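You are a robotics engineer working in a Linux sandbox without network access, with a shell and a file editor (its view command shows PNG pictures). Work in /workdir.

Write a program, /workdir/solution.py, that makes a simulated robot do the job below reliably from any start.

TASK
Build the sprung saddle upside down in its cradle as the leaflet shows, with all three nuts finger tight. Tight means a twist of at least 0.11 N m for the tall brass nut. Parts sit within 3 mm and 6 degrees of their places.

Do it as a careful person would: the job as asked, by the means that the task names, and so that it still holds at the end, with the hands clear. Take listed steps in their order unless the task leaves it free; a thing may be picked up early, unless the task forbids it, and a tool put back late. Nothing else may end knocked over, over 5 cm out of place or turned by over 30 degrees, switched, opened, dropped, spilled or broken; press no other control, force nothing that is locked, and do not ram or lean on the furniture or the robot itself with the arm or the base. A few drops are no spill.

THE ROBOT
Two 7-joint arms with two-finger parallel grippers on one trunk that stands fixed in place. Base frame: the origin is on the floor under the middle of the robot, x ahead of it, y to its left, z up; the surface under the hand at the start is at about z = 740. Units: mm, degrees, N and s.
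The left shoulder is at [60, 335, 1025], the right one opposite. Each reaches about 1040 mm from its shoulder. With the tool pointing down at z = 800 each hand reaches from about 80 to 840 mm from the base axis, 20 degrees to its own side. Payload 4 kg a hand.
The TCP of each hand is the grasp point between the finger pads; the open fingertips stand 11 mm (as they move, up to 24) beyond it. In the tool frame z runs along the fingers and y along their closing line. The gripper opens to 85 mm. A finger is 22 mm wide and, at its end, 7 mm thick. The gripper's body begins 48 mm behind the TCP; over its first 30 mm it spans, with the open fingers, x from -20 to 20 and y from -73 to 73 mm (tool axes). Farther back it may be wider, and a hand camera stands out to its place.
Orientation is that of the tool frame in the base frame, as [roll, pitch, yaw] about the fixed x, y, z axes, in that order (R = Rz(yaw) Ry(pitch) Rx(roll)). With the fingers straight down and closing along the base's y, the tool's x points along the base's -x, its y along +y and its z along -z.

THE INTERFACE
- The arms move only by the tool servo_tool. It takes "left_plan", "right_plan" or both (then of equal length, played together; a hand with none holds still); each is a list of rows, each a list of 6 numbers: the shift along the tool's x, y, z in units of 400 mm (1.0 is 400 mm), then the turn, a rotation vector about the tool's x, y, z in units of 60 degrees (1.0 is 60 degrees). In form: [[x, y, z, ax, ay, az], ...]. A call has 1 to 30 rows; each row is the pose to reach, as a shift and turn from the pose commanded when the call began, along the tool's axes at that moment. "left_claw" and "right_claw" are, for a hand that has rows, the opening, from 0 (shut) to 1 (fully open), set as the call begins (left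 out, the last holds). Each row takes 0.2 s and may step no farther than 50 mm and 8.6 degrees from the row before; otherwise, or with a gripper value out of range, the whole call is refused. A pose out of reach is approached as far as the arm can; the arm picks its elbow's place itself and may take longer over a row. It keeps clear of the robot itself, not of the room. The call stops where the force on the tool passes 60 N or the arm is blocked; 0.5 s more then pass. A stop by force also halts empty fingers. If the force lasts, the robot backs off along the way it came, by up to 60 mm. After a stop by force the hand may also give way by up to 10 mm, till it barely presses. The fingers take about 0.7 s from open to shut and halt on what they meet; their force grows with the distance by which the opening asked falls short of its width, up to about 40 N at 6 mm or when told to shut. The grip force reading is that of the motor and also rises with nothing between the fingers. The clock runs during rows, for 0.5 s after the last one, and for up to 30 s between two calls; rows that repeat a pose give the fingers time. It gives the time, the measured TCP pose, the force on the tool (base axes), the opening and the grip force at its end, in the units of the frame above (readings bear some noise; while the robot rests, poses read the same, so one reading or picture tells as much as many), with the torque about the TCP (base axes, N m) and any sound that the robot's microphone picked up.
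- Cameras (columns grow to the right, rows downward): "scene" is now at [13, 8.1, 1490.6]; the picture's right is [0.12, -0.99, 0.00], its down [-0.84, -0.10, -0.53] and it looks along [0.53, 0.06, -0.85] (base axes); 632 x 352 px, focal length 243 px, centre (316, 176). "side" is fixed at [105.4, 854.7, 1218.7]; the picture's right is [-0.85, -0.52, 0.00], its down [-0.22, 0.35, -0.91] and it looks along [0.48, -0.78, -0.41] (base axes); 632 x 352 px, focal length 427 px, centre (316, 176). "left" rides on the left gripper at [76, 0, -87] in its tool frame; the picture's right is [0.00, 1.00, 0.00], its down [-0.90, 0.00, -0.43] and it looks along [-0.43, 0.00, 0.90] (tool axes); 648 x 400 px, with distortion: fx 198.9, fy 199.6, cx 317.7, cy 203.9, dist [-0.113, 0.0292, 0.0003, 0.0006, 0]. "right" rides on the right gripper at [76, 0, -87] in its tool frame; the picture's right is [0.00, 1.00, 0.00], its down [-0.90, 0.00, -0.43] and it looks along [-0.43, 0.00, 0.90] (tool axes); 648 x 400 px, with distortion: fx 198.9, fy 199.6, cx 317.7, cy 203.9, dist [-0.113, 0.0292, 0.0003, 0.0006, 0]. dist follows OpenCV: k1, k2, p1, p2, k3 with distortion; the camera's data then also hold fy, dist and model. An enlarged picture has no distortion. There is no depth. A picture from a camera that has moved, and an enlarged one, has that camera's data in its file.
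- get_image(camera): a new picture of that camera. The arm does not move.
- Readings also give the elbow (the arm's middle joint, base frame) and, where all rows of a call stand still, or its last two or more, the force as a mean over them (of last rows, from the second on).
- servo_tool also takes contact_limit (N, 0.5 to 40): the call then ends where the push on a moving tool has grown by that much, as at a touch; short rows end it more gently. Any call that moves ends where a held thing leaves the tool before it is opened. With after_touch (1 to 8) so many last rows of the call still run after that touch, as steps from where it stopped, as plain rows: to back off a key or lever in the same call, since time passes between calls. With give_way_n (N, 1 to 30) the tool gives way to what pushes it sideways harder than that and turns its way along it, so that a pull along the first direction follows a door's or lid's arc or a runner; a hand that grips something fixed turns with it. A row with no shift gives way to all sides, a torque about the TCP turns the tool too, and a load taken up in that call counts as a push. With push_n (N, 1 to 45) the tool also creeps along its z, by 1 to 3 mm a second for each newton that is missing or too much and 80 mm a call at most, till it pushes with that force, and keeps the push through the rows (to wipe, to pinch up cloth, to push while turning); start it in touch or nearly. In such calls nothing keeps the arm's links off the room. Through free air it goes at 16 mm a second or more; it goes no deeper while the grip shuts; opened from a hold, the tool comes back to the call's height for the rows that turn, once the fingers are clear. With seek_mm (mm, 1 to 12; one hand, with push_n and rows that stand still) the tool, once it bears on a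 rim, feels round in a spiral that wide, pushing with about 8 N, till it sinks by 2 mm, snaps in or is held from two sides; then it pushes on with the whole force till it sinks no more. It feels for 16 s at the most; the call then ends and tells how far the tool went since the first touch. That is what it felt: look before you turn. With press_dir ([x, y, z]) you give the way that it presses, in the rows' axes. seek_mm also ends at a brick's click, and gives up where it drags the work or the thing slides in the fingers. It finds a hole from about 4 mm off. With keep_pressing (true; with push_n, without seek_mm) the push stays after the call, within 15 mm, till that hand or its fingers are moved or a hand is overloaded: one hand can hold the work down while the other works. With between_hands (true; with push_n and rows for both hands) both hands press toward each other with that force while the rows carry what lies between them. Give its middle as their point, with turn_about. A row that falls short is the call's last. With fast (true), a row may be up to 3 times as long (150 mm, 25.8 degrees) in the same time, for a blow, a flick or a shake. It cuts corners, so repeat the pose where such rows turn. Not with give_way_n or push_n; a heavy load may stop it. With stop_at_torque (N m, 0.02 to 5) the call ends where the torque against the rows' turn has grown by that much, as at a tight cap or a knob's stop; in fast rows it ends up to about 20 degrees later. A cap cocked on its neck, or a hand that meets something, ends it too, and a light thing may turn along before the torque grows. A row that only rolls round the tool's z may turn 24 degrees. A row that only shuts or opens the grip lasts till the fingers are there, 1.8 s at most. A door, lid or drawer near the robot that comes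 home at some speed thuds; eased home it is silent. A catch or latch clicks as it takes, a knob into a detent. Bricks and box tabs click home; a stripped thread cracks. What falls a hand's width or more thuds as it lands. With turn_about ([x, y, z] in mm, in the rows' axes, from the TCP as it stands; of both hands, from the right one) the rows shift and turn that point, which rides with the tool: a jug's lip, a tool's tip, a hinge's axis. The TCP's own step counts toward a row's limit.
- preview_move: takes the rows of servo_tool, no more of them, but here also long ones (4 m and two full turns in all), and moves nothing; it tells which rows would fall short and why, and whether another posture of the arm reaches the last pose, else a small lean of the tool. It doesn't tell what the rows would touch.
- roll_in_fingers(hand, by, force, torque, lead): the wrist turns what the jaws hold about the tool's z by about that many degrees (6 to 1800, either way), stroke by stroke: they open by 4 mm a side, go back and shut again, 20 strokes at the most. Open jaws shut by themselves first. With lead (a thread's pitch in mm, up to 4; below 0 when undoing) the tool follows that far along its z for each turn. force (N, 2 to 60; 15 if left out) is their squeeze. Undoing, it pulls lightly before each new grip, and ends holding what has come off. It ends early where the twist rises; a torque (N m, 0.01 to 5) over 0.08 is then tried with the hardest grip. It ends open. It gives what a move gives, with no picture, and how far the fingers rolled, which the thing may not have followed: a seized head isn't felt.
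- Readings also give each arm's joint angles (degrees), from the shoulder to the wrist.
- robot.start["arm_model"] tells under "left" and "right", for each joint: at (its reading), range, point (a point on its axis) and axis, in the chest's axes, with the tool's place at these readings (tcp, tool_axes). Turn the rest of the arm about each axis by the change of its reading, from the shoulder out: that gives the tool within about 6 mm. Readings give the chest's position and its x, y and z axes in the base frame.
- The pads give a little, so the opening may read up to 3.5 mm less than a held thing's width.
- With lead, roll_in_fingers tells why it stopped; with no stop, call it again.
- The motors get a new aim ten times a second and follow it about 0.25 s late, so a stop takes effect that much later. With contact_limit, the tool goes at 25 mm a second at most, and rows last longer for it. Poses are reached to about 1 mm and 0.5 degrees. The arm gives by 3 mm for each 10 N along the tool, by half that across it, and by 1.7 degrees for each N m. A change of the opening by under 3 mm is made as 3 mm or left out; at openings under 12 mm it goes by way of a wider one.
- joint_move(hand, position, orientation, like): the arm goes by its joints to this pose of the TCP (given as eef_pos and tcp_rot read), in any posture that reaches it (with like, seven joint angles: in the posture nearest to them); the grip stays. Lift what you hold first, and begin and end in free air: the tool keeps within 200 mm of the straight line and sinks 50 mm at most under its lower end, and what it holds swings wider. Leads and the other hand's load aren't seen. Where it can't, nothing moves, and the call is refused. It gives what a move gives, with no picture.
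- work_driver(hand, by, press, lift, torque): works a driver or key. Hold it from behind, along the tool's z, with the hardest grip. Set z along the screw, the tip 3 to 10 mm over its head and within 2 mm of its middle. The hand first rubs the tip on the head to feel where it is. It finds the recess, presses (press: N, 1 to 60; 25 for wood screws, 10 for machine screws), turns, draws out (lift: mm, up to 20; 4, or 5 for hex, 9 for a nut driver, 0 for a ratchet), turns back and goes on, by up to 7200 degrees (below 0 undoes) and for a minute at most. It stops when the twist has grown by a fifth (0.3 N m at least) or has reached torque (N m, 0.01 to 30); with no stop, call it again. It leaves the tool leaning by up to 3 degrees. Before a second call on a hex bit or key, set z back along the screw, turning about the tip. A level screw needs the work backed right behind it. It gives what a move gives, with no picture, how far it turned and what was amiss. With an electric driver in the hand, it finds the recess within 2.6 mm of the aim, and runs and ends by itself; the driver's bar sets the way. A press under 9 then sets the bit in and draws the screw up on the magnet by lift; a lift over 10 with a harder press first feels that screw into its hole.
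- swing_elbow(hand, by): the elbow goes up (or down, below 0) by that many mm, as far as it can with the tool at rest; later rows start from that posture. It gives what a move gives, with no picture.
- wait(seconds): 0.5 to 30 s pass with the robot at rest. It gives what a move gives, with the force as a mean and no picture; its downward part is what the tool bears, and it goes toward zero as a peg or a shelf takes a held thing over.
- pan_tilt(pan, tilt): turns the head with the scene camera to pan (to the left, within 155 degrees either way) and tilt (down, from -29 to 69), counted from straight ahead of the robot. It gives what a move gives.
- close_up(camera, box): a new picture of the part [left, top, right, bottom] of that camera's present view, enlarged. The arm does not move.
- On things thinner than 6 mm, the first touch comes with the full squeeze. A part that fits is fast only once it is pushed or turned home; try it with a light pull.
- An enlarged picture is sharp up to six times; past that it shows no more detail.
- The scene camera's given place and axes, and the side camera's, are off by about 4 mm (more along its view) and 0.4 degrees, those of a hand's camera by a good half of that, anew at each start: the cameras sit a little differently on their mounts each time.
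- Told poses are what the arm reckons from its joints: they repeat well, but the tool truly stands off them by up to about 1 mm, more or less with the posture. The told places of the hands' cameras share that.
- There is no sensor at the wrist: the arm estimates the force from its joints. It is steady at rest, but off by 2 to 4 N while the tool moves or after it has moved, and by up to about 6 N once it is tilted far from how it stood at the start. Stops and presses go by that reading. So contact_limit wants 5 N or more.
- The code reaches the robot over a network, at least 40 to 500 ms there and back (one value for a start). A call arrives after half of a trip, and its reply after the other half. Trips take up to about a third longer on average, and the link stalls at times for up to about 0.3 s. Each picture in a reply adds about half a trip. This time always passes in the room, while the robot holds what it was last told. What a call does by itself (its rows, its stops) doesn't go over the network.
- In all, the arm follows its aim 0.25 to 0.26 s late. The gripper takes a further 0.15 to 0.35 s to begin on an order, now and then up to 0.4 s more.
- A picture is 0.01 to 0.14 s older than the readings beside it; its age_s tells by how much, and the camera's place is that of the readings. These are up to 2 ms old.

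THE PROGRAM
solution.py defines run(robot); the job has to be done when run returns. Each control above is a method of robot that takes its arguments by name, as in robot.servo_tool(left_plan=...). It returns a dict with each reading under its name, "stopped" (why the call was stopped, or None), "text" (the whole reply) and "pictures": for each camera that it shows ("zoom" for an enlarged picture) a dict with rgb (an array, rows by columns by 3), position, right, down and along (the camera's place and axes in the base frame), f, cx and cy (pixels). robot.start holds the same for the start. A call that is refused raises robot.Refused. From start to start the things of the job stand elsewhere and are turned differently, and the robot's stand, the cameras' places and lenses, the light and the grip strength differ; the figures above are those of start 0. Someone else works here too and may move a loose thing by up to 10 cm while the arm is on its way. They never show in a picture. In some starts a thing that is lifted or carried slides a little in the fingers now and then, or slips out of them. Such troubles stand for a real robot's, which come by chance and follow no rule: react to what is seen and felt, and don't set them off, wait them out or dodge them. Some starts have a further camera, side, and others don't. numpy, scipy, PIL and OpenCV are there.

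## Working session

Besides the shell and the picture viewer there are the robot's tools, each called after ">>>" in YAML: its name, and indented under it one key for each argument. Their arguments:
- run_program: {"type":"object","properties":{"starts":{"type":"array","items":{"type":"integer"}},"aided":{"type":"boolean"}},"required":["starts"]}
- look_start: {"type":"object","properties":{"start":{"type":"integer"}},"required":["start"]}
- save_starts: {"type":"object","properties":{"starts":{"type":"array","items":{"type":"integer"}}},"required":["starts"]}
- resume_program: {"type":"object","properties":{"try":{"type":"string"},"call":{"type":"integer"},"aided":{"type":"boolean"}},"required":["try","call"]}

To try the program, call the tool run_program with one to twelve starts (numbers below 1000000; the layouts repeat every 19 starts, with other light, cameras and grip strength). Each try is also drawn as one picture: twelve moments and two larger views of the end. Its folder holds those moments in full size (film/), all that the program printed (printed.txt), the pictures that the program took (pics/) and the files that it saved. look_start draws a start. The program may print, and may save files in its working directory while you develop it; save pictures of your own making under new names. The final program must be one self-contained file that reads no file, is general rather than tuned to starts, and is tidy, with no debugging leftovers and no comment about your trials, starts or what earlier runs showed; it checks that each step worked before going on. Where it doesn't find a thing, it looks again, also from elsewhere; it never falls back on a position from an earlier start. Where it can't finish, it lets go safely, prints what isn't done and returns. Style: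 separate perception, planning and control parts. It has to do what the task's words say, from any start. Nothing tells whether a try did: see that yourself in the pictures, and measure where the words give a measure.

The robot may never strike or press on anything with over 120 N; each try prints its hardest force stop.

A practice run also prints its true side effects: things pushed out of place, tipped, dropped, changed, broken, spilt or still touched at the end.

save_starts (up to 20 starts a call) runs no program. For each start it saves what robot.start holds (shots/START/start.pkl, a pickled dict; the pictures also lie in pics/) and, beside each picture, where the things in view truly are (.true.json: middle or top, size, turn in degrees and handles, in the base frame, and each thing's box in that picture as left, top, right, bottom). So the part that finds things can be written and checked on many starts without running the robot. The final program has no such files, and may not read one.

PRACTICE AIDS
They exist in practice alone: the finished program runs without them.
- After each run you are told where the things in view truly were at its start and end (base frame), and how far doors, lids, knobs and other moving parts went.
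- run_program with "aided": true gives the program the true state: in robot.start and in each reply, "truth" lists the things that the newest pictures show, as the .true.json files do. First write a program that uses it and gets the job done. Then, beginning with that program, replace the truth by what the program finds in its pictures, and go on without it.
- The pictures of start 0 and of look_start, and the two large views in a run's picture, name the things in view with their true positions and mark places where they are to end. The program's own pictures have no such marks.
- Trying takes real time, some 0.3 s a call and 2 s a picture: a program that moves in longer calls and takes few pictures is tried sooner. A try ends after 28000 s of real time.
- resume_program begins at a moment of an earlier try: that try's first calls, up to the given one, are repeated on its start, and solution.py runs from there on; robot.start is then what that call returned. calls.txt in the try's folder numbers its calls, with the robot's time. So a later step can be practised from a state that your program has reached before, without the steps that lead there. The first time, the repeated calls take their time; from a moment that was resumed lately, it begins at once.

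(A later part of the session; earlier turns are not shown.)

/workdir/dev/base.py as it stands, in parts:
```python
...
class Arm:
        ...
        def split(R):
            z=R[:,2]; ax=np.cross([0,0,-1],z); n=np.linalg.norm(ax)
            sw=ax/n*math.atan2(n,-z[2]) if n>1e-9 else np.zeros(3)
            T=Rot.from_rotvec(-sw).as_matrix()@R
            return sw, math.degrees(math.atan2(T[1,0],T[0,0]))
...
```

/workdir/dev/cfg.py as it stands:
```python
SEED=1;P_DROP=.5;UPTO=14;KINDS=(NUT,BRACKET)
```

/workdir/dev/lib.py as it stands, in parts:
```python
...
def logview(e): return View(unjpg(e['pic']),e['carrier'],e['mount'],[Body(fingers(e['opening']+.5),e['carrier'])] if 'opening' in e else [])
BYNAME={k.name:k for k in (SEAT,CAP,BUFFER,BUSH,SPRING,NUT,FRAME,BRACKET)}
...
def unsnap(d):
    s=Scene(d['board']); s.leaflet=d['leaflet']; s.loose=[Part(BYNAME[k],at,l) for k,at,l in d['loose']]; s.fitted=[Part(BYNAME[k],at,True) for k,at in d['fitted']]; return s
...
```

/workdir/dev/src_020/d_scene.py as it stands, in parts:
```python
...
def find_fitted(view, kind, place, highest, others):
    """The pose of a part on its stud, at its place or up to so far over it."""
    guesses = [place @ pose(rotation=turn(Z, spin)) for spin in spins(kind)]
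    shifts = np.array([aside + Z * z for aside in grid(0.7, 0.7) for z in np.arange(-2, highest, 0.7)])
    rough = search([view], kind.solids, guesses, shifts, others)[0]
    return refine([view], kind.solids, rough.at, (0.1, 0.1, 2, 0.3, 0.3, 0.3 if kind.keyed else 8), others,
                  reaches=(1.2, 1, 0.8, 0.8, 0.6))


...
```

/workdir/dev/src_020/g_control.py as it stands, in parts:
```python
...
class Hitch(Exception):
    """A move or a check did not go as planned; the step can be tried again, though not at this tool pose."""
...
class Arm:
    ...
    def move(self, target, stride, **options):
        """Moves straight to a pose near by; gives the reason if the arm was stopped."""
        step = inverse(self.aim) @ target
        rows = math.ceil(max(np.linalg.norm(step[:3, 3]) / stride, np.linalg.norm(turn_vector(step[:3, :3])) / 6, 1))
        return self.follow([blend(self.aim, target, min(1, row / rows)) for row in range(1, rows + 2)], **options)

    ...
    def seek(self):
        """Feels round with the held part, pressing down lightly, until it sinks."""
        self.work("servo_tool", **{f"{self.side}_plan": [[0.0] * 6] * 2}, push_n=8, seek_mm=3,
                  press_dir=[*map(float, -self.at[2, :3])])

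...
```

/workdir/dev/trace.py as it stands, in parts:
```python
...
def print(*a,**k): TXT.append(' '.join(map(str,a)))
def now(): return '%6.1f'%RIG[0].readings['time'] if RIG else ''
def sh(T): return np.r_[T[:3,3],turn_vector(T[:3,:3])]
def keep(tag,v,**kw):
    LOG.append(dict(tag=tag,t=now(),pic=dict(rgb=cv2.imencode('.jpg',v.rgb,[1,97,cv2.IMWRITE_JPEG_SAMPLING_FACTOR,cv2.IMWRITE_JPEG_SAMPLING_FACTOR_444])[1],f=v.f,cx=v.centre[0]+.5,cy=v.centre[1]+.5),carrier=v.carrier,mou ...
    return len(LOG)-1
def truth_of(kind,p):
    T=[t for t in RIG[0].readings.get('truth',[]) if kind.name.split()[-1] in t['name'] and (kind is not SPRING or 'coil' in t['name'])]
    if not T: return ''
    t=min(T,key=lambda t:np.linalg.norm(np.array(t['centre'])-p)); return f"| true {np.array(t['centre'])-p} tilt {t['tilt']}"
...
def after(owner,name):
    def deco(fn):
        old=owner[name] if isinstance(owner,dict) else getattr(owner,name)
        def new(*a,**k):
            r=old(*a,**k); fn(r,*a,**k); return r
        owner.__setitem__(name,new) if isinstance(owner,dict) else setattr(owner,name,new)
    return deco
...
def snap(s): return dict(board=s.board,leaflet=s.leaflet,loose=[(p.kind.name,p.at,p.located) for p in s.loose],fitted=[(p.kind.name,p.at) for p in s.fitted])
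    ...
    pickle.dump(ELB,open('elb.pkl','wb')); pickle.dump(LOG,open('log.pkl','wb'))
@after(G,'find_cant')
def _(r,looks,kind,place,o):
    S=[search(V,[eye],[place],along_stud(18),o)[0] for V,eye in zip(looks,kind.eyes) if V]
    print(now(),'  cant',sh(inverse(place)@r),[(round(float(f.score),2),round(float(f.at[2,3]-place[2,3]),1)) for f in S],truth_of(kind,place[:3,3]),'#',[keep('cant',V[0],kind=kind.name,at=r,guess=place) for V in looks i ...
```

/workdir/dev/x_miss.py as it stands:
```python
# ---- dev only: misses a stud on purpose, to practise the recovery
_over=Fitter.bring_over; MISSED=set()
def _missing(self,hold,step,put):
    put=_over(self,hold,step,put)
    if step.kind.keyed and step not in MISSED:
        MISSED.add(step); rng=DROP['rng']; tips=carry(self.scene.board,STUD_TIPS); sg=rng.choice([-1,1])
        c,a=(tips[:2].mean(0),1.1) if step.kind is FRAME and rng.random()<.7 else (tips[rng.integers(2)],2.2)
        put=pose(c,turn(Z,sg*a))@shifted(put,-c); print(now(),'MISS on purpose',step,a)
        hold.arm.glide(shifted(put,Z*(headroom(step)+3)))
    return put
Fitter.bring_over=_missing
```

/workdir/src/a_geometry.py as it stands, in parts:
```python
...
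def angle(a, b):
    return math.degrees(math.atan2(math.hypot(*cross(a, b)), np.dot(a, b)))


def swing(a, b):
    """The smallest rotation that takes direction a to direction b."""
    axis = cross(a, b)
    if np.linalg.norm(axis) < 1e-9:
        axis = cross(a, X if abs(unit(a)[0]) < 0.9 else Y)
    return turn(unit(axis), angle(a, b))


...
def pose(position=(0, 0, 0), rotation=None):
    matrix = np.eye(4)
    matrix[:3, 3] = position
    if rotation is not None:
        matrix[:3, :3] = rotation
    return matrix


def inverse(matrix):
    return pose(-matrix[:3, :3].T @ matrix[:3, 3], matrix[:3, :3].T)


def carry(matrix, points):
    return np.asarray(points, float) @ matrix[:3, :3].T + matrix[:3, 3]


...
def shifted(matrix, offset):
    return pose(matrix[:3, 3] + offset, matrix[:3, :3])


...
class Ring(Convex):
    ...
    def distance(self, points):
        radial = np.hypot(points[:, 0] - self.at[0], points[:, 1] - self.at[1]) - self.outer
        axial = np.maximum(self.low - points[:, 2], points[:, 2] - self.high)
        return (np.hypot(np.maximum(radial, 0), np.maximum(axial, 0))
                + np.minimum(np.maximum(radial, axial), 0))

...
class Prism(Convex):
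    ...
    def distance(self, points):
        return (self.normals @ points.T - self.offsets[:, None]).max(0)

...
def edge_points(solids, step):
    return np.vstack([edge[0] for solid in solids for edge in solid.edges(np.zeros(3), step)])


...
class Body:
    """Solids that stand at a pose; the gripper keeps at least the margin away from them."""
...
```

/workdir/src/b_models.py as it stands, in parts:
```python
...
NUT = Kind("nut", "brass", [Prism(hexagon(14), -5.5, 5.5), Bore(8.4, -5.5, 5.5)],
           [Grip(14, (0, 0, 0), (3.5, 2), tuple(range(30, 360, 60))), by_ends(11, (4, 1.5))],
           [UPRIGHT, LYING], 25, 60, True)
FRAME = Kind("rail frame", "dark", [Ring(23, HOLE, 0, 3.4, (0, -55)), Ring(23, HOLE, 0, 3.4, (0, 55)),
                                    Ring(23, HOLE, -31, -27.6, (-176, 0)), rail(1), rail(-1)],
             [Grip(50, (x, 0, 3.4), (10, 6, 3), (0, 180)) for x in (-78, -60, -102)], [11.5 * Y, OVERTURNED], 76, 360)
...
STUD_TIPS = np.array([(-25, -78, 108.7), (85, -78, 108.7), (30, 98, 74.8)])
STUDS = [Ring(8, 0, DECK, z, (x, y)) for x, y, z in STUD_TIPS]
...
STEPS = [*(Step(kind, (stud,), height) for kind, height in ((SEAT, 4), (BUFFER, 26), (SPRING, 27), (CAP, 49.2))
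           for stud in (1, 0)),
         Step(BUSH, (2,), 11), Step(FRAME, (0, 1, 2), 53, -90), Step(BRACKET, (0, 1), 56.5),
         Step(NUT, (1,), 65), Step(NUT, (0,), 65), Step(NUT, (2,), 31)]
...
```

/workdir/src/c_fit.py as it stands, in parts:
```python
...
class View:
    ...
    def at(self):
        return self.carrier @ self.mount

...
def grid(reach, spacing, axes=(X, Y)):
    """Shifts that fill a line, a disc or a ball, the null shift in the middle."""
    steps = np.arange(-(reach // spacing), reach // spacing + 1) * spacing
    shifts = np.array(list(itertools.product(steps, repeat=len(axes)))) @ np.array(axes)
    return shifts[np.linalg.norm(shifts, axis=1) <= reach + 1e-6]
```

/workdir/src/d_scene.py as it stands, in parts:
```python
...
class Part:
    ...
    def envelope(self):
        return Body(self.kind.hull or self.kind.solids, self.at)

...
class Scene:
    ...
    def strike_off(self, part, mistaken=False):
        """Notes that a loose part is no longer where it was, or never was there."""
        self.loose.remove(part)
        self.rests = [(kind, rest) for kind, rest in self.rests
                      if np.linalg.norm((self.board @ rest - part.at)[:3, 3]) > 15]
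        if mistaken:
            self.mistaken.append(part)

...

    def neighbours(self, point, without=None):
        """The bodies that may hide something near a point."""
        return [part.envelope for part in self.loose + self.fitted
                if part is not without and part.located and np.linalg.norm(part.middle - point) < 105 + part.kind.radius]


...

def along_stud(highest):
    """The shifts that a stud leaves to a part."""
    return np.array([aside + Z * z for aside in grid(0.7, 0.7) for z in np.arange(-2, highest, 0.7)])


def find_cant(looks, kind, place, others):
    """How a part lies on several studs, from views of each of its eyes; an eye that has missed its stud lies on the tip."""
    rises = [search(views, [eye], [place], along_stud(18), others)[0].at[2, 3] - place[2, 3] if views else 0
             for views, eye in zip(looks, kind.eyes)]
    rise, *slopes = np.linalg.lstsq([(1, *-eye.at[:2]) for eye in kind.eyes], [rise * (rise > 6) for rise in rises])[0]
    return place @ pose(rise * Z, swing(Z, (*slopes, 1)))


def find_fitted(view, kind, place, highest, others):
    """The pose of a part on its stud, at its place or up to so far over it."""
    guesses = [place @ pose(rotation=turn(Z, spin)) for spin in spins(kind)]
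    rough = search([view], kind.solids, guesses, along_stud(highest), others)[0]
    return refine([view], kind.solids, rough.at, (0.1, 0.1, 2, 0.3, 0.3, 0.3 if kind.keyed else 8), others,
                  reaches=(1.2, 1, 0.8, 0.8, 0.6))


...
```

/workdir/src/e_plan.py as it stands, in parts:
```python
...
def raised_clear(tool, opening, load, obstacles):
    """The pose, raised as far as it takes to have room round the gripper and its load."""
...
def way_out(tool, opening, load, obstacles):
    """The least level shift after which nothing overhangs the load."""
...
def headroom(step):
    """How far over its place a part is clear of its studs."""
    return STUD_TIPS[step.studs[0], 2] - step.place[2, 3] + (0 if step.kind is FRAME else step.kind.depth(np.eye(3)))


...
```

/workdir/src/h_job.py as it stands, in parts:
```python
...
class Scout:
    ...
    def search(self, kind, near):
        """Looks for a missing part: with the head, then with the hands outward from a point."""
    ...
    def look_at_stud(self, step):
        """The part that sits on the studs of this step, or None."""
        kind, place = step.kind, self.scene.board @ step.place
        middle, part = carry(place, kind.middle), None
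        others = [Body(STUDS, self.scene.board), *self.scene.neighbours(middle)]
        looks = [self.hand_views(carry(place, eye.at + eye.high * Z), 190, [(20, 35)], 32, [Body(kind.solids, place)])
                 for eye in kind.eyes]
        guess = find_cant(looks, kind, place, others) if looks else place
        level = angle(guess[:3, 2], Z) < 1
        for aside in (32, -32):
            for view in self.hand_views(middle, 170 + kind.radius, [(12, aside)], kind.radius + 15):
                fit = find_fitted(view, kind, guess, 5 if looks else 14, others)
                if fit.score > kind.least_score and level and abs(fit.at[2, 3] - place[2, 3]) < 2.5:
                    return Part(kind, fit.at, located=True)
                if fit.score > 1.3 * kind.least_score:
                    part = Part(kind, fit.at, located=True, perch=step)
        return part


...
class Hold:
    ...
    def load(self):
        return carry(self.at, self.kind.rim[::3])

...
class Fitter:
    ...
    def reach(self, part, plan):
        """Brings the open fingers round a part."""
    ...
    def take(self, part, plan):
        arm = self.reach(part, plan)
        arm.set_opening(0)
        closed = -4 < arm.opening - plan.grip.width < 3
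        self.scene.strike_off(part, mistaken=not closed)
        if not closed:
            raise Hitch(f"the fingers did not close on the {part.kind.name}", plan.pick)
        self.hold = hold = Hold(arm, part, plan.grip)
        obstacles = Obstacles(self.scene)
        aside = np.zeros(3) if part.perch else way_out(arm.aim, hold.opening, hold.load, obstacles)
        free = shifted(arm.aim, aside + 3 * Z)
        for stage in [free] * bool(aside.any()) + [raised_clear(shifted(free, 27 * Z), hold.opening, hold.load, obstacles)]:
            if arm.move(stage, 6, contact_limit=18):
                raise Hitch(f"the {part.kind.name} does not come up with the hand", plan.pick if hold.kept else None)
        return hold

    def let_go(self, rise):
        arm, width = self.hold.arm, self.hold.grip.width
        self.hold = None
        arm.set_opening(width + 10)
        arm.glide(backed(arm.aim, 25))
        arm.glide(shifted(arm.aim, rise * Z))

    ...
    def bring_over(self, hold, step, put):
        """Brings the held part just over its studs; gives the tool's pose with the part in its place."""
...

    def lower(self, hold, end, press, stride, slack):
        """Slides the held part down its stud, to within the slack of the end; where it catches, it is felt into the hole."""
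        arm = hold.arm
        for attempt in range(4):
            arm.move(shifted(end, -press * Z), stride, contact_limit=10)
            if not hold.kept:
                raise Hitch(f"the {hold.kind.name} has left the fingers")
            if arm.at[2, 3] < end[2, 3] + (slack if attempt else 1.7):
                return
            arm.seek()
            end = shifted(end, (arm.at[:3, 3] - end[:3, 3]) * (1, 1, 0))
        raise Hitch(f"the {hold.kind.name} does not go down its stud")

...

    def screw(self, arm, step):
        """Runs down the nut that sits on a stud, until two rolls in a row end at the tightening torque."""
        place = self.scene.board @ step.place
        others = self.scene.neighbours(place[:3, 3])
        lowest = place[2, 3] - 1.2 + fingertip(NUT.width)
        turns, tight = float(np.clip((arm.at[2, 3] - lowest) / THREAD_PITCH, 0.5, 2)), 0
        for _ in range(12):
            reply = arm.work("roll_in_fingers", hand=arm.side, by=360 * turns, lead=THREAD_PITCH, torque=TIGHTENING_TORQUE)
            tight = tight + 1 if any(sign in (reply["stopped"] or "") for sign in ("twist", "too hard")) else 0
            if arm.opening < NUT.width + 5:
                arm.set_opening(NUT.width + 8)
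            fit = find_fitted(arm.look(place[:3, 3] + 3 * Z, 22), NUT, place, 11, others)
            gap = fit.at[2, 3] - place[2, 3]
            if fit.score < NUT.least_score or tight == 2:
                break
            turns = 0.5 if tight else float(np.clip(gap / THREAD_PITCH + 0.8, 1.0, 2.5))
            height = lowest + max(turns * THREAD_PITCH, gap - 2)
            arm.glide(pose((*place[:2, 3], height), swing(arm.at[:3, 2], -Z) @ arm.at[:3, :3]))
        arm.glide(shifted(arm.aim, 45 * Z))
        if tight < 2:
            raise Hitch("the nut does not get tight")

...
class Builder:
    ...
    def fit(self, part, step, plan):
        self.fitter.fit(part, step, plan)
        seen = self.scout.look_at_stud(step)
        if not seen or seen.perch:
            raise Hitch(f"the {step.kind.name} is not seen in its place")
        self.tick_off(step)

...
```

View /workdir/dev/m1.png

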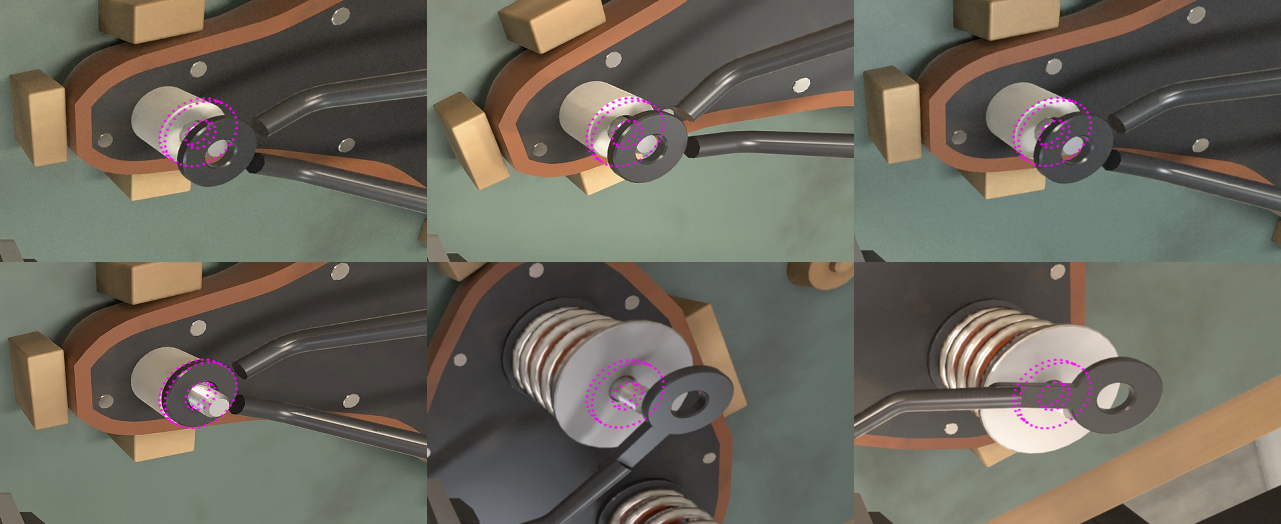

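```bash
cd /workdir; python3 - <<'E'
def sub(p,a,b,n=1):
    s=open('src/'+p).read(); assert s.count(a)==n,(p,a,s.count(a)); open('src/'+p,'w').write(s.replace(a,b))
s=open('src/d_scene.py').read(); a=s.index('def along_stud'); b=s.index('def find_fitted')
s=s[:a]+'''def find_cant(looks, step, board, others):
    """How a part lies on several studs, from views of each of its eyes: an eye is either down its
    stud or lies on the tip. None if an eye is not there at all."""
    place, eyes, rises = board @ step.place, step.kind.eyes, []
    for views, eye in zip(looks, eyes):
        hole = carry(step.place, eye.at + eye.low * Z)
        tip = min(STUD_TIPS - hole, key=np.linalg.norm)
        seated, perched = (search(views, [eye], [shifted(place, rise * Z)], grid(play, 0.7), others)[0].score
                           for rise, play in ((0, 2.2), (tip[2], 5)))
        if max(seated, perched) < step.kind.least_score:
            return None
        rises.append(tip[2] * (perched > seated))
    rise, *slopes = np.linalg.lstsq([(1, *-eye.at[:2]) for eye in eyes], rises)[0]
    return place @ pose(rise * Z, swing(Z, (*slopes, 1)))


'''+s[b:]
open('src/d_scene.py','w').write(s)
sub('d_scene.py','''    rough = search([view], kind.solids, guesses, along_stud(highest), others)[0]
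''','''    shifts = np.array([aside + Z * z for aside in grid(0.7, 0.7) for z in np.arange(-2, highest, 0.7)])
    rough = search([view], kind.solids, guesses, shifts, others)[0]
''')
sub('d_scene.py','''    def neighbours(self, point''','''    def on_stud(self, part):
        """Whether a stud may be sticking through a part."""
        return part.envelope.distance(carry(self.board, edge_points(STUDS, 3))).min() < 2

    def neighbours(self, point''')
sub('h_job.py','''        guess = find_cant(looks, kind, place, others) if looks else place
        level = angle(guess[:3, 2], Z) < 1
''','''        guess = find_cant(looks, step, self.scene.board, others) if looks and all(looks) else place
        if guess is None:
            return None
        level = angle(guess[:3, 2], Z) < 1
''')
sub('h_job.py','''        aside = np.zeros(3) if part.perch else way_out(arm.aim, hold.opening, hold.load, obstacles)
        free = shifted(arm.aim, aside + 3 * Z)
        for stage in [free] * bool(aside.any()) + [raised_clear(shifted(free, 27 * Z), hold.opening, hold.load, obstacles)]:
''','''        on_stud = self.scene.on_stud(part)
        aside = np.zeros(3) if on_stud else way_out(arm.aim, hold.opening, hold.load, obstacles)
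        free = shifted(arm.aim, aside + 3 * Z)
        clear = raised_clear(shifted(free, 27 * Z), hold.opening, hold.load, obstacles)
        for stage in [free] * bool(aside.any()) + [shifted(clear, 15 * on_stud * Z)]:
''')
s=open('src/h_job.py').read(); a=s.index('    def lower(self'); b=s.index('    def screw(self')
s=s[:a]+'''    def lower(self, hold, end, press, seeks):
        """Slides the held part down its stud and tells whether it gets to the end; where it
        catches, it is felt into the hole, so many times at the most."""
        arm, kind = hold.arm, hold.kind
        for attempt in range(seeks + 1):
            if attempt:
                arm.seek()
                end = shifted(end, (arm.at[:3, 3] - end[:3, 3]) * (1, 1, 0))
            arm.move(shifted(end, -press * Z), 1 if kind is NUT else 4, contact_limit=10)
            if not hold.kept:
                raise Hitch(f"the {kind.name} has left the fingers")
            if arm.at[2, 3] < end[2, 3] + (1.7 if kind is NUT or not attempt else 2.5 if kind.keyed else 6):
                return True
        return False

    def thread(self, hold, step, plan):
        """Puts the held part on its studs. The long frame is aimed anew before it is felt into place."""
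        nut = step.kind is NUT
        aim = shifted(plan.put, Z * ((2 if nut else headroom(step)) - plan.drop))
        rest, press = (headroom(step) - 2.5, 1.5) if nut else (plan.drop, 0 if plan.drop else 2)
        for seeks in (0, 0, 1) if step.kind is FRAME else (3,):
            if self.lower(hold, shifted(self.bring_over(hold, step, aim), rest * Z), press, seeks):
                return
            hold.arm.move(shifted(hold.arm.aim, 30 * Z), 6, contact_limit=18)
        raise Hitch(f"the {step.kind.name} does not go down its stud")

    def fit(self, part, step, plan):
        arm = self.rig.arms[plan.side]
        if step.kind is NUT and part.perch:
            self.reach(part, plan)
            self.scene.strike_off(part)
        else:
            self.thread(self.take(part, plan), step, plan)
        if step.kind is NUT:
            self.hold = None
            self.screw(arm, step)
        else:
            self.let_go(headroom(step))

'''+s[b:]
open('src/h_job.py','w').write(s)
sub('h_job.py','''        if not seen or seen.perch:
            raise''','''        if not seen or seen.perch:
            self.scene.loose.append(seen or Part(step.kind, self.scene.board @ step.place, perch=step))
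            raise''')
s=open('dev/trace.py').read(); a=s.index("@after(G,'find_cant')")
s=s[:a]+'''@after(G,'find_cant')
def _(r,looks,step,board,o):
    kind=step.kind; place=board@step.place
    S=[[round(float(search(V,[eye],[shifted(place,z*Z)],grid(p,.7),o)[0].score),2) for z,p in ((0,2.2),(min(STUD_TIPS-carry(step.place,eye.at+eye.low*Z),key=np.linalg.norm)[2],5))] for V,eye in zip(looks,kind.eyes)]
    print(now(),'  cant',r is not None and sh(inverse(place)@r),S,truth_of(kind,place[:3,3]),'#',[keep('cant',V[0],kind=kind.name,at=place if r is None else r,guess=place,scene=snap(SC[0])) for V in looks if V])
'''
open('dev/trace.py','w').write(s)
E
cd dev; python3 - <<'E'
exec(open('/workdir/dev/lib.py').read())
for f in sorted(glob.glob('/workdir/runs/025_*')):
    L=load(f.split('/')[-1]); i=0
    while i<len(L):
        e=L[i]
        if e['tag']!='cant': i+=1; continue
        kind=BYNAME[e['kind']]; n=len(kind.eyes); step=[s for s in STEPS if s.kind is kind][0]
        if any(x['tag']!='cant' for x in L[i:i+n]): i+=1; continue
        s=unsnap([x for x in L[i:] if x['tag']=='fitted'][0]['scene']); place=e['guess']; o=[Body(STUDS,s.board),*s.neighbours(carry(place,kind.middle))]
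        looks=[[logview(x)] for x in L[i:i+n]]
        S=[[round(float(search(V,[eye],[shifted(place,z*Z)],grid(p,.7),o)[0].score),2) for z,p in ((0,2.2),(min(STUD_TIPS-carry(step.place,eye.at+eye.low*Z),key=np.linalg.norm)[2],5))] for V,eye in zip(looks,kind.eyes)]
        r=find_cant(looks,step,s.board,o); t=[t for t in L[i+n-1]['truth'] if kind.name.split()[-1] in t['name']]
        print(f[-3:],i,kind.name[-7:],S,r is not None and round(angle(r[:3,2],Z),1),t and t[0]['tilt']); i+=n
E
```

```text
202 126 l frame [[0.64, 0.14], [0.54, 0.12], [0.42, 0.65]] 4.3 4
202 136 bracket [[0.46, 0.22], [0.61, 0.1]] 0.0 4
215 116 l frame [[0.7, 0.17], [0.64, 0.16], [0.59, 0.86]] 4.3 4
215 157 l frame [[0.24, 0.24], [0.07, 0.25], [0.06, 0.26]] 8.5 3
215 180 l frame [[0.21, 0.21], [0.21, 0.16], [0.09, 0.42]] False 3
215 203 l frame [[0.21, 0.2], [0.22, 0.23], [0.09, 0.41]] False 3
215 226 l frame [[0.22, 0.2], [0.22, 0.15], [0.09, 0.42]] False 3
215 249 l frame [[0.2, 0.2], [0.2, 0.16], [0.1, 0.4]] False 3
216 108 l frame [[0.64, 0.24], [0.12, 0.24], [0.6, 0.26]] 8.7 13
216 132 l frame [[0.7, 0.14], [0.64, 0.15], [0.43, 0.84]] 4.3 4
216 154 l frame [[0.7, 0.14], [0.6, 0.15], [0.49, 0.84]] 4.3 4
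216 195 l frame [[0.23, 0.25], [0.09, 0.19], [0.14, 0.2]] False 3
216 220 l frame [[0.19, 0.22], [0.08, 0.22], [0.26, 0.35]] 0.9 3
216 243 l frame [[0.24, 0.24], [0.06, 0.27], [0.14, 0.18]] False 2
217 92 l frame [[0.71, 0.17], [0.65, 0.16], [0.82, 0.24]] 0.1 0
217 102 bracket [[0.55, 0.26], [0.72, 0.14]] 0.1 0
218 90 l frame [[0.65, 0.15], [0.56, 0.14], [0.52, 0.8]] 4.3 4
218 126 l frame [[0.22, 0.57], [0.14, 0.42], [0.23, 0.18]] 5.2 7
218 166 l frame [[0.1, 0.13], [0.11, 0.24], [0.2, 0.51]] False 170
219 94 l frame [[0.72, 0.16], [0.66, 0.16], [0.82, 0.28]] 0.0 0
219 104 bracket [[0.52, 0.16], [0.65, 0.12]] 0.0 0
220 112 l frame [[0.1, 0.2], [0.57, 0.27], [0.62, 0.37]] False 13
220 118 l frame [[0.12, 0.21], [0.57, 0.29], [0.61, 0.36]] False 13
220 141 l frame [[0.71, 0.18], [0.63, 0.15], [0.83, 0.3]] 0.1 0
220 171 bracket [[0.47, 0.24], [0.63, 0.14]] 0.1 0
221 108 l frame [[0.66, 0.13], [0.56, 0.1], [0.42, 0.65]] 4.3 4
221 114 l frame [[0.65, 0.13], [0.57, 0.16], [0.43, 0.67]] 4.3 4
221 125 l frame [[0.65, 0.12], [0.55, 0.15], [0.72, 0.2]] 0.0 0
221 155 bracket [[0.42, 0.11], [0.53, 0.1]] 0.0 0
```

```bash
cd /workdir; sed -i 's/if max(seated, perched) < step.kind.least_score:/if max(seated, perched) < 0.3:/' src/d_scene.py; cd dev; echo "SEED=2;P_DROP=.3;UPTO=14;KINDS=(NUT,BRACKET)" > cfg.py; python3 build.py trace.py cfg.py x_drop.py x_miss.py; rm -rf ../runs/0[01]*/pics ../runs/02[0-4]*/pics; df -h /workdir | tail -1; grep -n "nut" ../runs/025_start202/trace.txt | grep -v "fitted nut\|roll_in" | cut -c1-190 | sed -n 1,60p
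```

```text
/dev/vda        252G  3.8G   78G   5% /
13:  58.5 spot seat[  29. -210.   16.] seat[  99. -210.   16.] cap[  29. -285.   15.] cap[  99. -285.   15.] frame[ 64. 245.  44.] bracket[-19. 385.  12.] buffer[-113.   11.   18.] buffer[-1
14:  72.3   locate nut 0.66 [ -17. -267.    5.] moved [ 1.22  0.09 -0.  ] tilt 0 colour [0.98, 0.94] | true [-0.39  0.2  -1.06] tilt 0 # 20
85: 397.2   locate nut 0.65 [ 149. -365.    5.] moved [-0.05  0.36 -0.01] tilt 0 colour [1.0, 0.94] | true [-0.42  0.5  -1.05] tilt 0 # 76
122: 546.1   locate nut 0.64 [ -77. -427.   -2.] moved [ 2.24 -0.7  -0.02] tilt 90 colour [1.0, 0.99] | true [-0.01  0.31 -0.54] tilt 90 # 112
158: 722.4 -- plan_fitting nut on the far rear stud nut [ -18. -268.    6.] left g0 cost 3.0 lean 0/0 drop 0 to [ 85. -78. 133.]
163:nut on the far rear stud: the left arm stopped: stopped in row 15 (left hand): the held thing left the tool; the commanded pose is now the measured one
164: 740.3 HITCH nut on the far rear stud the left arm stopped: stopped in row 15 (left hand): the held thing left the tool; the commanded pose is now the measured one [-90. -65. 124.] w 0.0
169: 756.6 sightings nut [(0.54, [-111.0, -89.0, 6.0]), (0.23, [-119.0, 237.0, 18.0]), (0.21, [24.0, -279.0, 19.0]), (0.19, [92.0, -278.0, 19.0])] [([-77.0, -427.0, -3.0], 90), ([148.0, -364
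170: 770.3   locate nut 0.54 [-111.  -88.    5.] moved [ 0.75  0.55 -0.  ] tilt 0 colour [0.96, 0.94] | true [-0.46 -0.22 -1.  ] tilt 0 # 153
171: 770.3 -- plan_fitting nut on the far rear stud nut [ 148. -365.    6.] right g0 cost 3.5 lean 0/0 drop 0 to [ 85. -78. 133.]
191:1042.9 -- plan_fitting nut on the near rear stud nut [-110.  -88.    5.] left g0 cost 4.6 lean 0/0 drop 0 to [-25. -78. 133.]
196:nut on the near rear stud: the nut does not come up with the hand
197:1063.2 HITCH nut on the near rear stud the nut does not come up with the hand [-110.  -88.   56.] w 0.0
200:1073.5 sightings nut [(0.56, [-112.0, -89.0, 6.0]), (0.23, [-119.0, 239.0, 18.0]), (0.2, [24.0, -278.0, 19.0]), (0.2, [29.0, -96.0, 130.0])] [([-77.0, -427.0, -3.0], 90), ([84.0, -79.0, 
201:1088.0   locate nut 0.47 [-111.  -89.    5.] moved [ 0.95  0.32 -0.  ] tilt 0 colour [0.99, 0.93] | true [-0.46 -0.35 -1.01] tilt 0 # 179
202:1088.0 -- plan_fitting nut on the near rear stud nut [-111.  -89.    5.] left g0 cost 3.5 lean 0/0 drop 0 to [-25. -78. 133.]
207:nut on the near rear stud: LET GO on purpose
208:1107.6 HITCH nut on the near rear stud LET GO on purpose [-91. -82. 165.] w 26.0
213:1125.1 sightings nut [(0.51, [-131.0, -94.0, 7.0]), (0.23, [-118.0, 238.0, 18.0]), (0.2, [27.0, -97.0, 130.0]), (0.2, [24.0, -278.0, 19.0])] [([-77.0, -427.0, -3.0], 90), ([84.0, -79.0, 
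214:1137.4   locate nut 0.66 [-131.  -94.    7.] moved [-0.1  -0.63 -0.  ] tilt 90 colour [1.0, 0.67] | true [-0.42 -0.55 -0.5 ] tilt 90 # 195
215:1137.4 -- plan_fitting nut on the near rear stud nut [-131.  -94.    7.] None
216:1137.4 -- plan_fitting nut on the near rear stud nut [ -77. -427.   -2.] None
217:1137.4 -- plan_standing nut on the near rear stud nut [-131.  -94.    7.] left g0 cost 15.9 lean 18/54 drop 0 to [ -53. -288.   23.]
224:1185.4   locate nut 0.08 [ -55. -287.    9.] moved [12.03  8.15  0.92] tilt 69 colour [0.0, 0.0] | true [-54.02  -0.63  -2.96] tilt 90 # 201
228:1200.8 sightings nut [(0.55, [-109.0, -288.0, 7.0]), (0.23, [-119.0, 239.0, 18.0]), (0.2, [24.0, -278.0, 19.0]), (0.19, [91.0, -289.0, 19.0])] [([-77.0, -427.0, -3.0], 90), ([84.0, -79.0
229:1210.9   locate nut 0.57 [-108. -288.    7.] moved [ 1.18 -0.2  -0.  ] tilt 90 colour [0.99, 0.97] | true [-0.59 -0.09 -0.5 ] tilt 90 # 213
230:1210.9 -- plan_fitting nut on the near rear stud nut [-108. -288.    7.] None
231:1210.9 -- plan_fitting nut on the near rear stud nut [ -77. -427.   -2.] None
232:1210.9 -- plan_standing nut on the near rear stud nut [-108. -288.    7.] right g0 cost 14.4 lean 27/45 drop 2 to [ 109. -354.   25.]
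239:1254.9   locate nut 0.55 [ 109. -369.    6.] moved [ 0.36  1.56 -2.91] tilt 0 colour [0.99, 0.94] | true [-0.78 -0.06 -1.01] tilt 0 # 219
240:1254.9 -- plan_fitting nut on the near rear stud nut [ 109. -369.    6.] right g0 cost 2.7 lean 0/0 drop 0 to [-25. -78. 133.]
258:1489.2 -- plan_fitting nut on the nose stud nut [ -77. -426.   -2.] None
259:1489.2 -- plan_standing nut on the nose stud nut [ -77. -426.   -2.] right g0 cost 16.1 lean 27/45 drop 2 to [-21. 243.  25.]
265:nut on the nose stud: the right arm stopped: stopped in row 13 (right hand): the held thing left the tool; the commanded pose is now the measured one
266:1522.7 HITCH nut on the nose stud the right arm stopped: stopped in row 13 (right hand): the held thing left the tool; the commanded pose is now the measured one [-194.  -73.   75.] w 0.
270:1530.9 sightings nut [(0.22, [-120.0, 240.0, 18.0]), (0.21, [24.0, -277.0, 19.0]), (0.2, [89.0, -288.0, 19.0]), (0.19, [64.0, -58.0, 7.0])] [([-612.0, 250.0, -743.0], 90), ([84.0, -78.0,
272:1541.9   locate nut 0.30 [-114.  247.   10.] moved [ 5.4   7.13 -8.59] tilt 31 colour [0.0, 0.0] | true [  88.1  -324.97   94.58] tilt 0 # 243
273:1551.3   locate nut 0.26 [  30. -290.    7.] moved [  6.5  -12.49 -12.  ] tilt 90 colour [0.0, 0.01] | true [ 53.71 211.78  97.49] tilt 0 # 245
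274:1563.5   locate nut 0.29 [ 105. -287.    7.] moved [ 15.83   1.3  -12.  ] tilt 90 colour [0.0, 0.0] | true [-21.22 208.74  97.49] tilt 0 # 247
275:1575.9   locate nut 0.35 [-203.  -66.   -7.] moved [-7.58 10.97 -7.8 ] tilt 73 colour [0.0, 0.0] | true [176.58 -12.07 111.29] tilt 0 # 249
277:1589.0   locate nut 0.39 [ 73. -71.  49.] moved [  9.45 -12.38  41.55] tilt 71 colour [0.0, 0.0] | true [10.63 -7.41 55.94] tilt 0 # 251
278:1596.3   locate nut 0.37 [ 28. -95. 134.] moved [0.63 1.01 0.2 ] tilt 71 colour [0.0, 0.0] | true [-53.86  16.46 -29.46] tilt 0 # 253
279:1604.6   locate nut 0.37 [ 27. -95. 134.] moved [4.59 1.43 4.09] tilt 70 colour [0.0, 0.0] | true [-53.52  16.76 -29.85] tilt 0 # 255
280:1609.5 sightings nut [] [([-612.0, 250.0, -743.0], 90), ([84.0, -78.0, 104.0], 0), ([-26.0, -78.0, 104.0], 0)] # [257]
281:1611.6 sightings nut [] [([-612.0, 250.0, -743.0], 90), ([84.0, -78.0, 104.0], 0), ([-26.0, -78.0, 104.0], 0)] # [258]
282:1615.3 sightings nut [] [([-612.0, 250.0, -743.0], 90), ([84.0, -78.0, 104.0], 0), ([-26.0, -78.0, 104.0], 0)] # [259]
283:1618.8 sightings nut [] [([-612.0, 250.0, -743.0], 90), ([84.0, -78.0, 104.0], 0), ([-26.0, -78.0, 104.0], 0)] # [260]
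284:1621.0 sightings nut [] [([-612.0, 250.0, -743.0], 90), ([84.0, -78.0, 104.0], 0), ([-26.0, -78.0, 104.0], 0)] # [261]
285:1623.9 sightings nut [] [([-612.0, 250.0, -743.0], 90), ([84.0, -78.0, 104.0], 0), ([-26.0, -78.0, 104.0], 0)] # [262]
286:1627.8 sightings nut [] [([-612.0, 250.0, -743.0], 90), ([84.0, -78.0, 104.0], 0), ([-26.0, -78.0, 104.0], 0)] # [263]
287:1632.0 sightings nut [] [([-612.0, 250.0, -743.0], 90), ([84.0, -78.0, 104.0], 0), ([-26.0, -78.0, 104.0], 0)] # [264]
288:1636.7 sightings nut [] [([-612.0, 250.0, -743.0], 90), ([84.0, -78.0, 104.0], 0), ([-26.0, -78.0, 104.0], 0)] # [265]
289:1641.5 sightings nut [] [([-612.0, 250.0, -743.0], 90), ([84.0, -78.0, 104.0], 0), ([-26.0, -78.0, 104.0], 0)] # [266]
290:1644.5 sightings nut [] [([-612.0, 250.0, -743.0], 90), ([84.0, -78.0, 104.0], 0), ([-26.0, -78.0, 104.0], 0)] # [267]
292:1653.5 sightings nut [] [([-612.0, 250.0, -743.0], 90), ([84.0, -78.0, 104.0], 0), ([-26.0, -78.0, 104.0], 0)] # [268]
293:1660.1 sightings nut [] [([-612.0, 250.0, -743.0], 90), ([84.0, -78.0, 104.0], 0), ([-26.0, -78.0, 104.0], 0)] # [269]
294:1665.5 sightings nut [] [([-612.0, 250.0, -743.0], 90), ([84.0, -78.0, 104.0], 0), ([-26.0, -78.0, 104.0], 0)] # [270]
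295:1669.6 sightings nut [] [([-612.0, 250.0, -743.0], 90), ([84.0, -78.0, 104.0], 0), ([-26.0, -78.0, 104.0], 0)] # [271]
296:1674.6 sightings nut [] [([-612.0, 250.0, -743.0], 90), ([84.0, -78.0, 104.0], 0), ([-26.0, -78.0, 104.0], 0)] # [272]
297:1680.8 sightings nut [] [([-612.0, 250.0, -743.0], 90), ([84.0, -78.0, 104.0], 0), ([-26.0, -78.0, 104.0], 0)] # [273]
```

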